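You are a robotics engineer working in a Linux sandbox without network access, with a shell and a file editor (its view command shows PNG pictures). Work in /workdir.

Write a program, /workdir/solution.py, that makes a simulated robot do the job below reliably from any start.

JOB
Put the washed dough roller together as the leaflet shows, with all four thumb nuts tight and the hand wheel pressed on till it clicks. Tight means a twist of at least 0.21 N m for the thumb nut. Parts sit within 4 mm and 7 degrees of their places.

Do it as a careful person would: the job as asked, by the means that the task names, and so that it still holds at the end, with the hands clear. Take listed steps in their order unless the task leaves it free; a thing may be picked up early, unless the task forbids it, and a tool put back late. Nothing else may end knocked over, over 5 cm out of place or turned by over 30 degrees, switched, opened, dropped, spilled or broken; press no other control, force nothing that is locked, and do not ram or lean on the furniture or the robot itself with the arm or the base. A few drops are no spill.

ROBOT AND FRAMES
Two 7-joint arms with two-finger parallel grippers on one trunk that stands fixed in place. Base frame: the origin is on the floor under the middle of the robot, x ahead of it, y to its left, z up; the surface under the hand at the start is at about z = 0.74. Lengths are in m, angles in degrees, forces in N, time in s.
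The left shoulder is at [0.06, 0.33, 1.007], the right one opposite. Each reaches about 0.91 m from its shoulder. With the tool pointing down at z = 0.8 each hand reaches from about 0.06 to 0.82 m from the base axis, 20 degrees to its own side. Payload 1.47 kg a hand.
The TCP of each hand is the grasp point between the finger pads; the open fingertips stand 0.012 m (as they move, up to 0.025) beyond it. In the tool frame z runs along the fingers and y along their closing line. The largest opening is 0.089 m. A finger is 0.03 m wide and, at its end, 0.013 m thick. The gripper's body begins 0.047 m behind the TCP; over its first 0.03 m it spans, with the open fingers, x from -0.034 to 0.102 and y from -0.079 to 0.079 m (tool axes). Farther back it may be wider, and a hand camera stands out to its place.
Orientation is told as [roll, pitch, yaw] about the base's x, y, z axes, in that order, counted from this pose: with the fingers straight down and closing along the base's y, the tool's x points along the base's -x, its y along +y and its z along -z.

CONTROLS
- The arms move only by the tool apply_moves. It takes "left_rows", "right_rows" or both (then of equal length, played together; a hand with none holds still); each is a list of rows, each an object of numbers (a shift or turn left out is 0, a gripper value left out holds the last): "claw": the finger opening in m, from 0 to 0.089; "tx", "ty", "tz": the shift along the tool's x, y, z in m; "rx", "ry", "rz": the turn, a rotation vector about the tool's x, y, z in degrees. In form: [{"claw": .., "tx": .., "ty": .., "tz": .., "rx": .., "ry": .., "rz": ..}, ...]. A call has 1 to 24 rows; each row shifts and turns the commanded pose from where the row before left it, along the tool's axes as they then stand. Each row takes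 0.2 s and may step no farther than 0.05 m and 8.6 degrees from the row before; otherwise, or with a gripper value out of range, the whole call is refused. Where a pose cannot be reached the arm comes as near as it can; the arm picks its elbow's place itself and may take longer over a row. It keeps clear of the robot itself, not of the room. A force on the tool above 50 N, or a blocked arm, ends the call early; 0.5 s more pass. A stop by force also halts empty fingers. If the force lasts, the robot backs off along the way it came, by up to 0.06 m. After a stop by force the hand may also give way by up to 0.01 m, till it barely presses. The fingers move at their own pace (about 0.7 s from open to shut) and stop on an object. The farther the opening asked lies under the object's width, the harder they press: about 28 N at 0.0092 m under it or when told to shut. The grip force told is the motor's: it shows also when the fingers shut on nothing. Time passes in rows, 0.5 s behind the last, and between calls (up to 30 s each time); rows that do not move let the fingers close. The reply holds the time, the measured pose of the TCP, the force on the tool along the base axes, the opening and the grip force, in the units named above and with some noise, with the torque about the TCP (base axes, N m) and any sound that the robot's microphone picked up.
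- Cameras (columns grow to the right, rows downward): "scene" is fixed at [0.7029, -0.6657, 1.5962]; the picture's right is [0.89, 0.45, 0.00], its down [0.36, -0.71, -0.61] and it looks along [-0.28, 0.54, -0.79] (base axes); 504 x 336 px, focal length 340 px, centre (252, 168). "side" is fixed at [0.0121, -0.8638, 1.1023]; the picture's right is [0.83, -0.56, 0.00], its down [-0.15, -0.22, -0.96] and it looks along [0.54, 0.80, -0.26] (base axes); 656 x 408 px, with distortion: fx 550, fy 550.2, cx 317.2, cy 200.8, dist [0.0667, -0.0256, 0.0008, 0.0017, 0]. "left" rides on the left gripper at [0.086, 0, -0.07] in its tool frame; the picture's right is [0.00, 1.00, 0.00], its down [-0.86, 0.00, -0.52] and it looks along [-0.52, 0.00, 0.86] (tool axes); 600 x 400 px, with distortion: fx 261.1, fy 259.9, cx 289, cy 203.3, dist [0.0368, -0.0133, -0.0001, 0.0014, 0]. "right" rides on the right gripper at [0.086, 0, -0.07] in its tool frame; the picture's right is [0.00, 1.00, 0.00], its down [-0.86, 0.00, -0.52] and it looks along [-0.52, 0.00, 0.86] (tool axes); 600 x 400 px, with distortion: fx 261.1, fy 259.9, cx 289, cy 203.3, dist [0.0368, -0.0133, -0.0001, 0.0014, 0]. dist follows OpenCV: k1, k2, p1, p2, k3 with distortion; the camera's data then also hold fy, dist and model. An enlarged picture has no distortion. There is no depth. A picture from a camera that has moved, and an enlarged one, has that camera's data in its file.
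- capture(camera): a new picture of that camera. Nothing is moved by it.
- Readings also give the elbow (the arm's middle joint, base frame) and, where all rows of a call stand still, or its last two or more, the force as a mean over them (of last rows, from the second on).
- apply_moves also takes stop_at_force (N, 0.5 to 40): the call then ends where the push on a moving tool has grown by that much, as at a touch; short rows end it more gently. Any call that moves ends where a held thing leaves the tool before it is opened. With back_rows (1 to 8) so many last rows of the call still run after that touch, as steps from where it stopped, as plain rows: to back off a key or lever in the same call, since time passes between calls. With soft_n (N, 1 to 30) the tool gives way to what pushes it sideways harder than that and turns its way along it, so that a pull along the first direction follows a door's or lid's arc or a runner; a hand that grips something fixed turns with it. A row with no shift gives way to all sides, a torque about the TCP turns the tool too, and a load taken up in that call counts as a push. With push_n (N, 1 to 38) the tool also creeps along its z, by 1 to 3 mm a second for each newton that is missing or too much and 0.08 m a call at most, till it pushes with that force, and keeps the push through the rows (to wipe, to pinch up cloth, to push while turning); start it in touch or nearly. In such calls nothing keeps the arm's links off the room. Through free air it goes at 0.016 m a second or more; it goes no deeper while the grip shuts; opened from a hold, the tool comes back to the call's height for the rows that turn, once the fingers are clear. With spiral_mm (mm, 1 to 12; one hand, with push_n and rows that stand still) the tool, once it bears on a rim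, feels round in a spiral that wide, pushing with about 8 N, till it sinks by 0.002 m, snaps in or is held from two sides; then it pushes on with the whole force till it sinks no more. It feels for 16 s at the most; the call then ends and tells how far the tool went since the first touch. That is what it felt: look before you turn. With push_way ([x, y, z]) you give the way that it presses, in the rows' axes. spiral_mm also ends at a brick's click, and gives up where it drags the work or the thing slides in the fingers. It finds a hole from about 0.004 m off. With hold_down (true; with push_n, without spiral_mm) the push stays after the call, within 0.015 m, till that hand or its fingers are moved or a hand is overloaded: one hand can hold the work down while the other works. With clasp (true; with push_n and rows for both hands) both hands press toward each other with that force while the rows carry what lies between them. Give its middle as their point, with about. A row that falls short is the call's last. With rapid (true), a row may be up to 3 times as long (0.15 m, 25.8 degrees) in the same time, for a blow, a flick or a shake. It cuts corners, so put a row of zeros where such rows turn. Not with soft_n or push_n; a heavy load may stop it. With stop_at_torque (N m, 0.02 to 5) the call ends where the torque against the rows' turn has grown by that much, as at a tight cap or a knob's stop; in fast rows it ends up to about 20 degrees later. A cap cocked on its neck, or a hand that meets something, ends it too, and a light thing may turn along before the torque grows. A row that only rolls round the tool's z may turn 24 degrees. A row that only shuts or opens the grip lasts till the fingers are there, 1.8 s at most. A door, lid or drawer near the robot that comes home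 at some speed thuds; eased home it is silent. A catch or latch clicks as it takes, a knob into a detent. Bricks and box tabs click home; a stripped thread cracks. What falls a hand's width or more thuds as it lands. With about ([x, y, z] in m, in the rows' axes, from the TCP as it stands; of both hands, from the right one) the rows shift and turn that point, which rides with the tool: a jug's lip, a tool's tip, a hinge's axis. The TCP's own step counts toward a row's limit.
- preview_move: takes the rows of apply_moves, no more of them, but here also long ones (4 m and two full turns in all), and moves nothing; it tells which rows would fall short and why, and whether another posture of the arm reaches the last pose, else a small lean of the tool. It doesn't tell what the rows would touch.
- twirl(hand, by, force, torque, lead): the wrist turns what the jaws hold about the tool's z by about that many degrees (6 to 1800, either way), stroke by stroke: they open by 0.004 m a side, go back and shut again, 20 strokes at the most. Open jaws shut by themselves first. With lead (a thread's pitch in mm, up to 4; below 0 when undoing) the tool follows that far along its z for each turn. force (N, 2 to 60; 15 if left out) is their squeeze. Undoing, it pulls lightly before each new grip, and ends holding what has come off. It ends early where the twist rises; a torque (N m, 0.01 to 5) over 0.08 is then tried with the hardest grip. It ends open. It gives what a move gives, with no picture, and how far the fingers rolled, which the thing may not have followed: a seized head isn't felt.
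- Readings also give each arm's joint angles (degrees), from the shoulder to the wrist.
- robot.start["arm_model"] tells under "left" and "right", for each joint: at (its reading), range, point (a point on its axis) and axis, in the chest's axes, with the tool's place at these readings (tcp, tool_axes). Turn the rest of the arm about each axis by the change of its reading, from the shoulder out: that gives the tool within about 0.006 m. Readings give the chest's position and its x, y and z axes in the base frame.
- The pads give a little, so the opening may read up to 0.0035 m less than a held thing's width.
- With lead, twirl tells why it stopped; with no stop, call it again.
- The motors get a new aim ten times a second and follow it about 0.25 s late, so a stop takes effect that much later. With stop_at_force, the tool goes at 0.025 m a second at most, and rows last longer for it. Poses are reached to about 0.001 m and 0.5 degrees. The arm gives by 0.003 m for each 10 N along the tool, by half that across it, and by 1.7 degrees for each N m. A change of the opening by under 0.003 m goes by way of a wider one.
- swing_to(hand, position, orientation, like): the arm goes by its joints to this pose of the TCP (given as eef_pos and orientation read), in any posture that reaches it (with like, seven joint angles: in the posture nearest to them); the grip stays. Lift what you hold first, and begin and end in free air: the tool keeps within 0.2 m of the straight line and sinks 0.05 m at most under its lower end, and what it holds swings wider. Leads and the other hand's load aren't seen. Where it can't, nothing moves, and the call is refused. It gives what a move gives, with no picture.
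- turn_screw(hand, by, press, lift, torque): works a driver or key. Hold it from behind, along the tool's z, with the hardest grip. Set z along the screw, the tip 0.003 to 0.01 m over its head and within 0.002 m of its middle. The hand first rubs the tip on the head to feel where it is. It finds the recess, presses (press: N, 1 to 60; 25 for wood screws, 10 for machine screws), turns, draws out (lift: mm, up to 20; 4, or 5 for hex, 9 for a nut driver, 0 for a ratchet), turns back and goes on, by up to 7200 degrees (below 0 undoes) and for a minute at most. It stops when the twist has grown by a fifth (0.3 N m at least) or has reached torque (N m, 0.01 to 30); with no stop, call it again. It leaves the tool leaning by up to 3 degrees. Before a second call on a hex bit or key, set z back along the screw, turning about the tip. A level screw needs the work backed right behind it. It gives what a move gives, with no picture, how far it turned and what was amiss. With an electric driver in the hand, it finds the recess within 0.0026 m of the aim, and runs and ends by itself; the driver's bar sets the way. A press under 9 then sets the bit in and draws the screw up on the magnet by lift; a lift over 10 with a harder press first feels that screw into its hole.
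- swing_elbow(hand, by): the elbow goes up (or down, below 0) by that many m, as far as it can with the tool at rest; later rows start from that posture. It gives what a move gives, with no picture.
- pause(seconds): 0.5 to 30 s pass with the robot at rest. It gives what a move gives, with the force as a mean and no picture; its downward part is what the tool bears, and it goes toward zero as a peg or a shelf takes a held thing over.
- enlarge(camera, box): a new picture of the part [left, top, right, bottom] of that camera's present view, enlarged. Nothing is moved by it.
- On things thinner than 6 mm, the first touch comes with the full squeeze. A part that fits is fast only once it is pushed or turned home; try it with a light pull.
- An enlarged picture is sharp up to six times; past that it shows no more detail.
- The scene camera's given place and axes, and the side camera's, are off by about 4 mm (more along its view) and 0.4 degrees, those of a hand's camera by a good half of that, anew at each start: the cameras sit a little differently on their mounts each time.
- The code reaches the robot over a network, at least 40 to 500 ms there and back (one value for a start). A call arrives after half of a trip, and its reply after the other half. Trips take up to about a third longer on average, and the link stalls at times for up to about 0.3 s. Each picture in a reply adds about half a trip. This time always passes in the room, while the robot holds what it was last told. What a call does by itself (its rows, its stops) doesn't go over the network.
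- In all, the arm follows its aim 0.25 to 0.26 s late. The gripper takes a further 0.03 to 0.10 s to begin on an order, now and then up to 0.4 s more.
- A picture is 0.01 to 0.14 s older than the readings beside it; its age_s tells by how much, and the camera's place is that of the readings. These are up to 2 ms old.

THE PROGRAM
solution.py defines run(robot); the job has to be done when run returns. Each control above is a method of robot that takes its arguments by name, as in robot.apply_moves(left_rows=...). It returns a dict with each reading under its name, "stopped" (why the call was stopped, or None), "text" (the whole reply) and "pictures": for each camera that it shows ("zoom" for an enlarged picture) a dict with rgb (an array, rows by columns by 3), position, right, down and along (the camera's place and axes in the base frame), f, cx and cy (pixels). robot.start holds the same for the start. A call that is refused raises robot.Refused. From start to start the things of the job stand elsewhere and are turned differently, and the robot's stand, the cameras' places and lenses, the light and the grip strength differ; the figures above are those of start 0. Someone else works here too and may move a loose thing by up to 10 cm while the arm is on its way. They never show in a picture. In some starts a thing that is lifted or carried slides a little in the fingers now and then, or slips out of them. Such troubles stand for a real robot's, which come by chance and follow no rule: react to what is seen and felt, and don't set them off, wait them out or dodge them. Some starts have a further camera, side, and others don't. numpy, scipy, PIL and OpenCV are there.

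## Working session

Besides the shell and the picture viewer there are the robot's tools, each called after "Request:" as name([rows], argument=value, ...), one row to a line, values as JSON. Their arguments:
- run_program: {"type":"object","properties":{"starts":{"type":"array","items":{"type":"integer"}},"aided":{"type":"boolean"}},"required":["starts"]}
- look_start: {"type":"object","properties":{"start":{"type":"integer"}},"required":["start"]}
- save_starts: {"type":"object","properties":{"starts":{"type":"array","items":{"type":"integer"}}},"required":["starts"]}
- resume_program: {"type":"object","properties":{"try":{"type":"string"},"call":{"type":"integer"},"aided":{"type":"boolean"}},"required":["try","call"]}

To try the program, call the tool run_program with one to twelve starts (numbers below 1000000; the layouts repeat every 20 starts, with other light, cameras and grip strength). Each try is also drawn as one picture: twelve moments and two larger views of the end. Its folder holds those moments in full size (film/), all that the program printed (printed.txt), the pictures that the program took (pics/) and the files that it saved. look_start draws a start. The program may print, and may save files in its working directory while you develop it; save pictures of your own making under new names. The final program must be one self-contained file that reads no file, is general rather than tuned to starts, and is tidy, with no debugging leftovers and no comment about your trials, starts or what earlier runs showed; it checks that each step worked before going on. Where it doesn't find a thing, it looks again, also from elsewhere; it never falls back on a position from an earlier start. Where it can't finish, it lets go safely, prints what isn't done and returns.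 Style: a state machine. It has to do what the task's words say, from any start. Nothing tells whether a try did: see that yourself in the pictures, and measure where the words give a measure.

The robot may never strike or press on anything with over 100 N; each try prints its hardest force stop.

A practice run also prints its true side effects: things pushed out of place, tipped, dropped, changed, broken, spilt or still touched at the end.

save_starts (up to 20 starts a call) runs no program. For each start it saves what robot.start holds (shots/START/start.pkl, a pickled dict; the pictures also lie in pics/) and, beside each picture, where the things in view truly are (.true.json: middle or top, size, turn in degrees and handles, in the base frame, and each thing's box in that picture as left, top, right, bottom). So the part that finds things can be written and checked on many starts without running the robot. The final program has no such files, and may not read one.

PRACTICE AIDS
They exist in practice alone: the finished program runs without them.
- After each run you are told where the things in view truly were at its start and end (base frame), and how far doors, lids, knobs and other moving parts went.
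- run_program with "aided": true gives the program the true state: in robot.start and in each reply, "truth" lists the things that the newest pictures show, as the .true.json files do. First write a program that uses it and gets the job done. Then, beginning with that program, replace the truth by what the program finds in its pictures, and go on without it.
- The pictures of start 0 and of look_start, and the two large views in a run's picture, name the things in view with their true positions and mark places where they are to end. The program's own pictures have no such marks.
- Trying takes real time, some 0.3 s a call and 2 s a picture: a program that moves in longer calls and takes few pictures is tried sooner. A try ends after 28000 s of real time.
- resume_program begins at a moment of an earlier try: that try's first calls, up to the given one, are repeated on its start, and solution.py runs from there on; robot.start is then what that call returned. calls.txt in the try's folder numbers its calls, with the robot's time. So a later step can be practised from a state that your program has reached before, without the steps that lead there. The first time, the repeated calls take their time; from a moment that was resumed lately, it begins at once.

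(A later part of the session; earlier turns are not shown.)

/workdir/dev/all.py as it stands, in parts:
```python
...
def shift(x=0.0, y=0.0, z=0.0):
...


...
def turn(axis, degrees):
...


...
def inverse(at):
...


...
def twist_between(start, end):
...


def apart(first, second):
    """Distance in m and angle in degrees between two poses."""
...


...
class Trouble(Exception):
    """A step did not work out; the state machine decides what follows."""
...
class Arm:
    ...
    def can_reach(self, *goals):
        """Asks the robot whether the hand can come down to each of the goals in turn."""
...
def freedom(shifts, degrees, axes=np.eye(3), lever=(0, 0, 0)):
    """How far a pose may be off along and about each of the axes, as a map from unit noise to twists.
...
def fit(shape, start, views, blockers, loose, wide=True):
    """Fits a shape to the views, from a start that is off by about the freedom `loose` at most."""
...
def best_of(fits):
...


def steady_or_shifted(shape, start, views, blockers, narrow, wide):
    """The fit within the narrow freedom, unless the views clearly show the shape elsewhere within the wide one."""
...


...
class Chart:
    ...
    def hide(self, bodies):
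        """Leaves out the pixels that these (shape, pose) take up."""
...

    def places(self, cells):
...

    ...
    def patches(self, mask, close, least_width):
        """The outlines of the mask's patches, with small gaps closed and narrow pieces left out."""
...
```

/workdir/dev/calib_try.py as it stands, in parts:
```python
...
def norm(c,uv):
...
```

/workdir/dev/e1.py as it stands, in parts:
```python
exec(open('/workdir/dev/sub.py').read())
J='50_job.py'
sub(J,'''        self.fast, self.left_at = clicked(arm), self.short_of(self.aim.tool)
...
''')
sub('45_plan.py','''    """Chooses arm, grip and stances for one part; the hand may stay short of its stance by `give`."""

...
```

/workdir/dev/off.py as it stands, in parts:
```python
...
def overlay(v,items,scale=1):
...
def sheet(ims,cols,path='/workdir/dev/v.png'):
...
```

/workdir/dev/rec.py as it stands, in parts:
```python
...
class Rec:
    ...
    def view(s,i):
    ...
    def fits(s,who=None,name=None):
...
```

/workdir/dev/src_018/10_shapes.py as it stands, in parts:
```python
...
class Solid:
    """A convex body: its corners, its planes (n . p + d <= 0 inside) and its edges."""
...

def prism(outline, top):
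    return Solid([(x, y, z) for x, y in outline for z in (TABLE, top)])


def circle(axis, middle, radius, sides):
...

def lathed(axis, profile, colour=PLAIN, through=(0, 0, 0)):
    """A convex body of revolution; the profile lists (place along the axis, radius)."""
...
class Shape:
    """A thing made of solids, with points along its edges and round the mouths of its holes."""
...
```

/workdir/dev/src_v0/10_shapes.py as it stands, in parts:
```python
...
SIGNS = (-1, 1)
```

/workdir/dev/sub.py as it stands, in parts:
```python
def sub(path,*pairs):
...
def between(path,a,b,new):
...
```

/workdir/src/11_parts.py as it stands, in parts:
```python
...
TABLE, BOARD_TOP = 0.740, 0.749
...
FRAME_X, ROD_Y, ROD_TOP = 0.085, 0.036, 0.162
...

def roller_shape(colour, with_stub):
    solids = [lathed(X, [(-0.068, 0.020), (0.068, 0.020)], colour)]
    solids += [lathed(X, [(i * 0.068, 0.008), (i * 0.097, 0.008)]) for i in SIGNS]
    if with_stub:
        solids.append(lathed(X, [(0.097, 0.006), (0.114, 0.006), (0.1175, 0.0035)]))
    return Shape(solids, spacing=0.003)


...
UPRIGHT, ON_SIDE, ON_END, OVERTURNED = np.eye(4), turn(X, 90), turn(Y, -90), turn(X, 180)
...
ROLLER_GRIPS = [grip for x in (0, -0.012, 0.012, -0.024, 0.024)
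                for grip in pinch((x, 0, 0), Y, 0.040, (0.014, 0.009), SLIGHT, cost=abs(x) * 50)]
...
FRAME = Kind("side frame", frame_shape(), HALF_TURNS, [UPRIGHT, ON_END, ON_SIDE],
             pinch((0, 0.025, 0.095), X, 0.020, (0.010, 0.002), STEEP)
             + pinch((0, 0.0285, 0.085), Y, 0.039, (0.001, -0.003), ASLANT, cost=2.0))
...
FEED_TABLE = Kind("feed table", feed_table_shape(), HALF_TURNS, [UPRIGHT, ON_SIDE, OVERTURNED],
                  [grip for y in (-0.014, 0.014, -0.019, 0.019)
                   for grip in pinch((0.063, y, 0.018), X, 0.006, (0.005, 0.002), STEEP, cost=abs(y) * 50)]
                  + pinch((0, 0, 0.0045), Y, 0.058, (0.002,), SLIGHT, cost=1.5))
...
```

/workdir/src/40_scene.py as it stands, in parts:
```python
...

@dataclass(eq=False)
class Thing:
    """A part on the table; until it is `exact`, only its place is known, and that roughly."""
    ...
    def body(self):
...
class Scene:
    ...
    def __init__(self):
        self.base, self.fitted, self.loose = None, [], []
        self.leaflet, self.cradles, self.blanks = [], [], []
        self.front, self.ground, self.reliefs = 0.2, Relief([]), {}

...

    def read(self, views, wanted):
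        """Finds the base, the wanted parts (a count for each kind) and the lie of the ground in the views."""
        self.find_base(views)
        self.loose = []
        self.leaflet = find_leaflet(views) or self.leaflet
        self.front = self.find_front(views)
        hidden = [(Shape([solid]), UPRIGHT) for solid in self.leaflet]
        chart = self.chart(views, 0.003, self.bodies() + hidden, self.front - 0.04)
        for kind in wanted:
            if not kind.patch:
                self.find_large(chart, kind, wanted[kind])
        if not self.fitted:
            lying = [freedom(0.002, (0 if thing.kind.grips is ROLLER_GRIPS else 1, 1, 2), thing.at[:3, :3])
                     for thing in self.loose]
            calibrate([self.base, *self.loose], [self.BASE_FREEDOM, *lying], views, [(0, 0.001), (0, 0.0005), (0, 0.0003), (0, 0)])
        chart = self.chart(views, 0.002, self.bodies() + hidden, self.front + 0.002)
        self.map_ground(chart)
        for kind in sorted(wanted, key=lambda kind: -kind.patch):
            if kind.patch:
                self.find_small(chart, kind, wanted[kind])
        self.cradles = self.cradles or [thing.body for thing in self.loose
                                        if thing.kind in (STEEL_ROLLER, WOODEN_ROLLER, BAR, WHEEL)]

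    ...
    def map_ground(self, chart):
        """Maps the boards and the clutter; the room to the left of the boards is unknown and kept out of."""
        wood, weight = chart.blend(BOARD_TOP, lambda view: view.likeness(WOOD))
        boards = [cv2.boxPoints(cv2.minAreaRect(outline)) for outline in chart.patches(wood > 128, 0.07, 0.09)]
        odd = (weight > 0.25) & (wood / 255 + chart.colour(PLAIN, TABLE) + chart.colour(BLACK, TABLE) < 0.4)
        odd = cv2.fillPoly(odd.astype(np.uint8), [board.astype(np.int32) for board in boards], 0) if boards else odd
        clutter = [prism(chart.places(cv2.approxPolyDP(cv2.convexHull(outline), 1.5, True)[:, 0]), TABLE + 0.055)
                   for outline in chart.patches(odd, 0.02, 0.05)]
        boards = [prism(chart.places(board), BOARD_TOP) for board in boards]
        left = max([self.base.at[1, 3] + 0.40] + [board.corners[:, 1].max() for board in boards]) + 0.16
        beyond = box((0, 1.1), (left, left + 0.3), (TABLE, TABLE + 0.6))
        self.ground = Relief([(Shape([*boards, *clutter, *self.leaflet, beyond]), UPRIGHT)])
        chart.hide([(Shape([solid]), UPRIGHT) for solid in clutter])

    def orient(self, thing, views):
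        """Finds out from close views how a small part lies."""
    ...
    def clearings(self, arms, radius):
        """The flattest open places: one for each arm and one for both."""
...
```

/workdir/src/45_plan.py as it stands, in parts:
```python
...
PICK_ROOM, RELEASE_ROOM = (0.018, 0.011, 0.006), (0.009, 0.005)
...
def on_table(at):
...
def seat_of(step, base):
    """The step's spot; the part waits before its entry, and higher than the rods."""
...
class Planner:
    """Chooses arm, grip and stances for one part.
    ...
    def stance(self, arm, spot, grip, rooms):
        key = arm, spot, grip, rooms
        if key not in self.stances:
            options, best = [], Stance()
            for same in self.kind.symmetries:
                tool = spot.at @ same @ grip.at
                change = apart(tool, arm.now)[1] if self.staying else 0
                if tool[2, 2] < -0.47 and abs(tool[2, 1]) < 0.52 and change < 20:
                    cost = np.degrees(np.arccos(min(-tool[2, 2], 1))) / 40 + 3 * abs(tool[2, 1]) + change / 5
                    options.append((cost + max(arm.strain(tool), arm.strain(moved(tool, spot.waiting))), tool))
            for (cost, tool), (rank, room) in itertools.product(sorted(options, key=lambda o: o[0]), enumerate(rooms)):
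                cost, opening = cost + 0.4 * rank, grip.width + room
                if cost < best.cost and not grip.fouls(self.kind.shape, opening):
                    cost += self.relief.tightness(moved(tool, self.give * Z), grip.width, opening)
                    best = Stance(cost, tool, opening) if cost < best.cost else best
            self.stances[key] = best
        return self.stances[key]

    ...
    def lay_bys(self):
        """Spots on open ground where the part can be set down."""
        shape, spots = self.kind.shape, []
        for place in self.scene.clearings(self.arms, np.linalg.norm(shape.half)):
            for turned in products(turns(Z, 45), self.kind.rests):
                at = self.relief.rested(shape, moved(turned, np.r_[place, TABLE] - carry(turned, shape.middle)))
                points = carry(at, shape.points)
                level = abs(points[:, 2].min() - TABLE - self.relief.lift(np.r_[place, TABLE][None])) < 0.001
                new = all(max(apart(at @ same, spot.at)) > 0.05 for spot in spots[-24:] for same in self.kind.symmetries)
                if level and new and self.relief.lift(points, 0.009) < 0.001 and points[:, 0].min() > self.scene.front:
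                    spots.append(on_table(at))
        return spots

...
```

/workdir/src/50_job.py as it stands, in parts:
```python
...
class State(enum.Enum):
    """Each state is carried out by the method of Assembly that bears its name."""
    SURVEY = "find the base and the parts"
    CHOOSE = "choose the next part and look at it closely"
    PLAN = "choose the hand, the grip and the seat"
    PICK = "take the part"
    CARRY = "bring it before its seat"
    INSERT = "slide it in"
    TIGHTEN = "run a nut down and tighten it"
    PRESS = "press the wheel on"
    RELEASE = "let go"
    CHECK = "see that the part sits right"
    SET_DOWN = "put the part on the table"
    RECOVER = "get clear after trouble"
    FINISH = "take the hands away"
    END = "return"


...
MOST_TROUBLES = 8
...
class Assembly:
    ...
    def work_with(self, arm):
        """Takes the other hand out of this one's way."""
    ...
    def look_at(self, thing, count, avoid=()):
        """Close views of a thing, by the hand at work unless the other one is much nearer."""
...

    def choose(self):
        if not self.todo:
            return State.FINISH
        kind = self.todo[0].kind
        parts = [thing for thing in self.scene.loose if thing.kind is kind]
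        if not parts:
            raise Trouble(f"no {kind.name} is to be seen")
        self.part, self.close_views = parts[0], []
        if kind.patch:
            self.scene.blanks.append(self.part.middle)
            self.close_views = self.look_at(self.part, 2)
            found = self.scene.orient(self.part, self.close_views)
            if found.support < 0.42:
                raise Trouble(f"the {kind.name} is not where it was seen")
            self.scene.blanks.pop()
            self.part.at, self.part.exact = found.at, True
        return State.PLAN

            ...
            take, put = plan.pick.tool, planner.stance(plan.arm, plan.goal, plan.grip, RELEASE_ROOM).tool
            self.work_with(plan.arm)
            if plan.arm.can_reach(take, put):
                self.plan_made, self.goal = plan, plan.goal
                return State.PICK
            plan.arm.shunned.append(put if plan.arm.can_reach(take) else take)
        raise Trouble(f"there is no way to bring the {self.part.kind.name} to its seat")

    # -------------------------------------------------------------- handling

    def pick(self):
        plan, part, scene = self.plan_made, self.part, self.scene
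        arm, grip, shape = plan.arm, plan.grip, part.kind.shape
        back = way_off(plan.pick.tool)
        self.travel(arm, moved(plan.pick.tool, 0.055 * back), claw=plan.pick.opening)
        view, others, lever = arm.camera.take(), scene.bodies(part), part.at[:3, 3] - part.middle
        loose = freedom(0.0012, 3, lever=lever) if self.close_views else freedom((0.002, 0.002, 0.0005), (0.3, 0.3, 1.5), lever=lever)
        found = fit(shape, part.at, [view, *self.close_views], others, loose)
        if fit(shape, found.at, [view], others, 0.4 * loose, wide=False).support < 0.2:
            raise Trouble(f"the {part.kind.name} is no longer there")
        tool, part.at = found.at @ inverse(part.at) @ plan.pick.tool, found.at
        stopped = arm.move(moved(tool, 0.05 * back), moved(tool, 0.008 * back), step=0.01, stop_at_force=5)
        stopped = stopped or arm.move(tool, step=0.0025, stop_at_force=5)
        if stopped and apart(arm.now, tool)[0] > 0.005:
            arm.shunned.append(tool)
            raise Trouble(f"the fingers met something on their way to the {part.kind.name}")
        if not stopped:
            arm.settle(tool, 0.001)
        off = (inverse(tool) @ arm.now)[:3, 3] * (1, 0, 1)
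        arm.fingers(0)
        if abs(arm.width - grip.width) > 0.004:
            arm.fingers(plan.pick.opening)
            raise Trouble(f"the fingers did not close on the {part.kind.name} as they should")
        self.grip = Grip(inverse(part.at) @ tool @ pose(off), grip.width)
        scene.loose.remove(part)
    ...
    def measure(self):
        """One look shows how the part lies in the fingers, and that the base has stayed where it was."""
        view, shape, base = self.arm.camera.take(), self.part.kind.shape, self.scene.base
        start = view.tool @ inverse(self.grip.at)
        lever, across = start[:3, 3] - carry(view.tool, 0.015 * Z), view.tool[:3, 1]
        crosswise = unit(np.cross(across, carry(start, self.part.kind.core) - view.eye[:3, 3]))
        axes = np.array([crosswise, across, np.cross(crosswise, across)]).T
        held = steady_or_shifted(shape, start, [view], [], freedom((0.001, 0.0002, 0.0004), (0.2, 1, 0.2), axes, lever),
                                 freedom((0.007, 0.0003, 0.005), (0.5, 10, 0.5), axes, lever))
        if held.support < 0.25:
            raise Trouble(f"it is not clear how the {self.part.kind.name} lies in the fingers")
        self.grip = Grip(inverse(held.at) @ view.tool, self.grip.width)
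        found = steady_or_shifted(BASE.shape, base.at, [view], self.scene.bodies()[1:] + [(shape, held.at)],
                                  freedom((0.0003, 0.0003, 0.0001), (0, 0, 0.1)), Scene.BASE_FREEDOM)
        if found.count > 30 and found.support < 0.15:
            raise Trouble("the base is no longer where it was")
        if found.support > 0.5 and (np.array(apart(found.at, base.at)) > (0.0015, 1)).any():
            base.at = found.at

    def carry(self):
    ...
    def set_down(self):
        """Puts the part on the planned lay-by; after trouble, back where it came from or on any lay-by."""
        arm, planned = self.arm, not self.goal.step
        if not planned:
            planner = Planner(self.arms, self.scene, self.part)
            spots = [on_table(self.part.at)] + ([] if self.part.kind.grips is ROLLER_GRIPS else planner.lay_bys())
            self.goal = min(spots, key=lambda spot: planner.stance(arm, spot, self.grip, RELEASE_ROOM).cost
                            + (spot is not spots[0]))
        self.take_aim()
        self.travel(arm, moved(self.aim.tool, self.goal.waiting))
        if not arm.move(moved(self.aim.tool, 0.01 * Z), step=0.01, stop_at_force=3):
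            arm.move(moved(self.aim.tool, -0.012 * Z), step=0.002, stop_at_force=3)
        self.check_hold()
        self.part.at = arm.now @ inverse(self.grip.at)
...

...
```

View /workdir/dev/v.png

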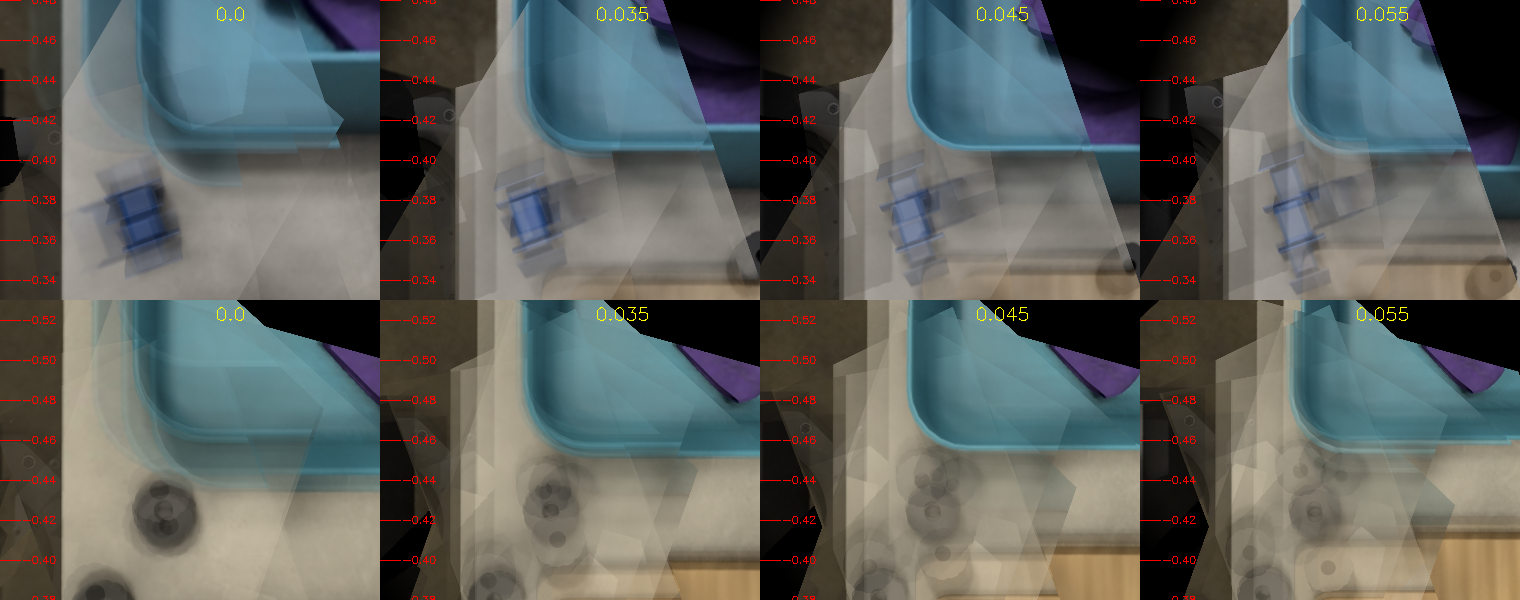

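```bash
cd /workdir && cat > /tmp/e.py <<'E'
exec(open('/workdir/dev/sub.py').read())
sub('10_shapes.py','''def prism(outline, top):
    return Solid([(x, y, z) for x, y in outline for z in (TABLE, top)])
''','''def prism(outline, top, margin=0.0):
    return Solid(np.vstack([circle(Z, (x, y, z), margin, 8) for x, y in outline for z in (TABLE, top)]))
''')
sub('11_parts.py','''def roller_shape(''','''# On the board, a frame stands over two pegs.
FRAME_PEGS = Shape([lathed(Z, [(0, 0.0045), (0.013, 0.0045)], through=(0, j * ROD_Y, 0)) for j in SIGNS])


def roller_shape(''')
sub('40_scene.py','''        self.leaflet, self.cradles, self.blanks = [], [], []
''','''        self.leaflet, self.pegs, self.cradles = [], [], []
        self.blanks = []  # places where a close look showed no part
        self.bumps = []  # tool poses that the fingers could not get down to
''','''        chart = self.chart(views, 0.002,''','''            self.pegs = self.pegs or [(FRAME_PEGS, thing.at) for thing in self.loose if thing.kind is FRAME]
        chart = self.chart(views, 0.002,''',
'''        clutter = [prism(chart.places(cv2.approxPolyDP(cv2.convexHull(outline), 1.5, True)[:, 0]), TABLE + 0.055)
                   for outline in chart.patches(odd, 0.02, 0.05)]
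''','''        feet = [chart.places(cv2.approxPolyDP(cv2.convexHull(outline), 1.5, True)[:, 0])
                for outline in chart.patches(odd, 0.02, 0.05)]
        clutter = [prism(foot, TABLE + CLUTTER_HEIGHT, CLUTTER_OVERHANG) for foot in feet]
''','''*self.leaflet, beyond]), UPRIGHT)])
        chart.hide([(Shape([solid]), UPRIGHT) for solid in clutter])
''','''*self.leaflet, beyond]), UPRIGHT), *self.pegs])
        chart.hide([(Shape([prism(foot, TABLE + CLUTTER_HEIGHT)]), UPRIGHT) for foot in feet])
''','''@dataclass(eq=False)
class Thing:''','''CLUTTER_HEIGHT, CLUTTER_OVERHANG = 0.05, 0.014


@dataclass(eq=False)
class Thing:''',
'''    def read(self, views, wanted):''','''    def neighbours(self, part):
        """The loose things that may be in the way of the fingers at this part, the nearest first."""
        def gap(thing):
            points = carry(inverse(thing.at) @ part.at, part.kind.shape.points)
            return min(solid.gap(points).min() for solid in thing.body[0].solids)
        return sorted((thing for thing in self.loose if thing is not part and gap(thing) < 0.03), key=gap)

    def read(self, views, wanted):''')
sub('45_plan.py','''+ 3 * abs(tool[2, 1]) + change / 5
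''','''+ 3 * abs(tool[2, 1]) + change / 5
                    cost += 4 * sum(apart(tool, bump)[0] < 0.03 and abs(tool[:3, 1] @ bump[:3, 1]) > 0.85
                                    for bump in self.scene.bumps)
''')
between('50_job.py','    def choose(self):','    # -------------------------------------------------------------- handling','''    def inspect(self, thing):
        """Finds out how a small part lies; returns the close views of it, or none if it is not there."""
        self.scene.blanks.append(thing.middle)
        views = self.look_at(thing, 2)
        found = self.scene.orient(thing, views)
        if found.support < 0.42:
            return []
        self.scene.blanks.pop()
        thing.at, thing.exact = found.at, True
        return views

    def choose(self):
        if not self.todo:
            return State.FINISH
        kind = self.todo[0].kind
        self.part = next((thing for thing in self.scene.loose if thing.kind is kind), None)
        if not self.part:
            raise Trouble(f"no {kind.name} is to be seen")
        for other in self.scene.neighbours(self.part):
            if not other.exact:
                self.inspect(other)
        self.close_views = self.inspect(self.part) if kind.patch else []
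        if kind.patch and not self.close_views:
            raise Trouble(f"the {kind.name} is not where it was seen")
        return State.PLAN

    def adopt_plan(self, seats):
        """Takes on the best plan that the robot confirms, if there is one; with no seats, one for a lay-by."""
        for _ in range(8):
            planner = Planner(self.arms, self.scene, self.part)
            plan = planner.plan(on_table(self.part.at), seats or planner.lay_bys(), seats and self.left_at is None)
            if not plan.arm:
                break
            take, put = plan.pick.tool, planner.stance(plan.arm, plan.goal, plan.grip, RELEASE_ROOM).tool
            self.work_with(plan.arm)
            if plan.arm.can_reach(take, put):
                self.plan_made, self.goal = plan, plan.goal
                return True
            plan.arm.shunned.append(put if plan.arm.can_reach(take) else take)
        return False

    def plan(self):
        steps = [step for step in self.todo if step.kind is self.part.kind] if self.left_at is None else [self.goal.step]
        if self.adopt_plan([seat_of(step, self.scene.base) for step in steps]):
            return State.PICK
        if self.left_at is not None:
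            raise Trouble(f"there is no way to take the {self.part.kind.name} again")
        return State.CLEAR

    def clear(self):
        name, self.close_views = self.part.kind.name, []
        self.troubles += 1
        for self.part in self.scene.neighbours(self.part) if self.troubles <= MOST_TROUBLES else ():
            if self.part.exact and self.adopt_plan([]):
                return State.PICK
        raise Trouble(f"there is no way to bring the {name} to its seat")

''')
sub('50_job.py','''    PICK = "take the part"
''','''    CLEAR = "move a neighbour out of the part's way"
    PICK = "take the part"
''','''            arm.shunned.append(tool)
            raise Trouble(f"the fingers met''','''            arm.shunned.append(tool)
            scene.bumps.append(tool)
            raise Trouble(f"the fingers met''',
'''([] if self.part.kind.grips is ROLLER_GRIPS else planner.lay_bys())''','planner.lay_bys()',
'''        if held.support < 0.25:
''','''        if held.support < 0.45:
            pivot = view.tool @ shift(z=0.015)
            swung = [pivot @ turn(Y, degrees) @ inverse(pivot) @ start for degrees in range(-60, 61, 15)]
            held = best_of([held, *(fit(shape, at, [view], [], wide) for at in swung)])
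        if held.support < 0.3:
''','''        held = steady_or_shifted(shape, start, [view], [], freedom((0.001, 0.0002, 0.0004), (0.2, 1, 0.2), axes, lever),
                                 freedom((0.007, 0.0003, 0.005), (0.5, 10, 0.5), axes, lever))
''','''        narrow = freedom((0.001, 0.0002, 0.0004), (0.2, 1, 0.2), axes, lever)
        wide = freedom((0.007, 0.0003, 0.005), (0.5, 10, 0.5), axes, lever)
        held = steady_or_shifted(shape, start, [view], [], narrow, wide)
''')
sub('45_plan.py','''        """Spots on open ground where the part can be set down."""
        shape, spots = self.kind.shape, []
        for place in self.scene.clearings(self.arms, np.linalg.norm(shape.half)):''','''        """Spots on open ground where the part can be set down; a roller would roll off them."""
        shape, spots = self.kind.shape, []
        for place in () if self.kind.grips is ROLLER_GRIPS else self.scene.clearings(self.arms, np.linalg.norm(shape.half)):''')
E
python3 /tmp/e.py
cat > /tmp/t.py <<'E'
exec(open('/workdir/dev/rec.py').read())
R=Rec('021_start26'); fs=[f for f in R.fits() if 37 in f.ids]; view=R.view(37); start=fs[0].start; shape=FEED_TABLE.shape; wide=fs[1].loose
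pivot = view.tool @ shift(z=0.015)
swung = [pivot @ turn(Y, degrees) @ inverse(pivot) @ start for degrees in range(-60, 61, 15)]
r=[fit(shape, at, [view], [], wide) for at in swung]
for f in r: print(round(f.support,2),f.count,np.degrees(twist_between(start,f.at)[3:]@view.tool[:3,1]).round(1), (inverse(view.tool)@f.at@inverse(start)@pivot)[:3,3]*1000)
sheet([overlay(view,[(shape,best_of(r).at)])],1)
E
python3 /tmp/t.py; cat dev/t_plan2.py | head -60
```

```text
0.26 127 -68.2 [-13.34   0.32  20.86]
0.45 131 -54.3 [-3.11 -0.04  5.29]
0.35 196 -54.1 [-15.09  -0.02  17.38]
0.12 114 -12.1 [-2.44 -0.12 16.84]
0.23 211 16.9 [ 6.21 -0.2  13.01]
0.25 201 29.2 [-9.87  0.   13.82]
0.3 106 35.1 [-13.82  -0.05   9.98]
0.22 165 54.3 [-12.33   0.05  14.03]
0.38 169 72.2 [11.    0.02 20.26]
src=open('/workdir/dev/t_plan.py').read()
exec(src[:src.index('for path in SURVEY')])
def setup(path):
    d=pickle.load(open(path,'rb')); truth={(t['name'],tuple(t['centre'])):t for v in d['views'] for t in v[3]}.values()
    job=Assembly(types.SimpleNamespace(start=d['start'])); del d
    base,loose,heights,front=pickle.load(open(path.replace('survey','scene'),'rb'))
    sc=job.scene; sc.base=Thing(BASE,base); sc.front=front; sc.ground.heights[:]=heights
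    sc.loose=[Thing(KINDS[n],at) for n,at,ex in loose if ex]
    for t in truth:
        if t['name'] in KINDS and KINDS[t['name']].patch: sc.loose.append(Thing(KINDS[t['name']],tilted_pose(t,sc)))
    sc.cradles=[thing.body for thing in sc.loose if thing.kind in (STEEL_ROLLER, WOODEN_ROLLER, BAR, WHEEL)]
    job.choose_wheel_side(); return job,sc
L=lambda T:np.degrees(np.linalg.norm(lean_and_yaw(T)[0]))
```

```bash
cd /workdir && ls && wc -l src/*.py && ls dev runs && cat build.sh
```

```text
__pycache__
build.sh
dev
pics
runs
shots
solution.py
src
start0
   112 src/00_head.py
   130 src/10_shapes.py
   243 src/11_parts.py
   175 src/20_arm.py
   136 src/30_camera.py
   186 src/32_fit.py
   157 src/34_find.py
    68 src/36_relief.py
   195 src/40_scene.py
   139 src/45_plan.py
   513 src/50_job.py
  2054 total
dev:
all.py
brief.py
calib_try.py
collect.py
dims.py
dims_state.pkl
e1.py
lg.sh
lib0.py
lib1.py
mos.py
off.py
p1.py
p2.py
p3.py
p4.py
p5.py
p6.py
proto_lib.py
rec.py
s7
shim.py
show.py
src_018
src_v0
stack.py
sub.py
surveys.py
t1.py
t2.py
t3.py
t4.py
t5.py
t_block.py
t_cal.py
t_cal2.py
t_chart.py
t_find.py
t_later.py
t_leaf.py
t_m.py
t_nut.py
t_plan.py
t_plan2.py
t_scene.py
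t_scene2.py
t_show.py
t_small.py
t_z.py
tile.py
tile_left0.png
tile_left1.png
tile_right0.png
tile_right1.png
tile_scene0.png
tile_scene1.png
times.py
v.png
v0.png
v5.png

runs:
002_start1
003_start0
004_start0
005_start0
006_start0
007_start0
008_start1
008_start19
008_start5
009_start10
009_start11
009_start12
009_start15
009_start18
009_start19
009_start4
009_start6
009_start7
009_start8
010_start0
011_start0
012_start0
013_start0
014_start0
015_start0
016_start0
017_start0
017_start11
018_start0
018_start10
018_start19
018_start4
019_start0
020_start1
020_start19
020_start2
020_start3
021_start25
021_start26
021_start27
021_start28
021_start29
021_start31
#!/bin/bash
# build.sh [extra files...] : src/*.py (+ extras) -> solution.py
cd /workdir; cat src/[0-9]*.py "$@" > solution.py; python -m py_compile solution.py && wc -l solution.py
```

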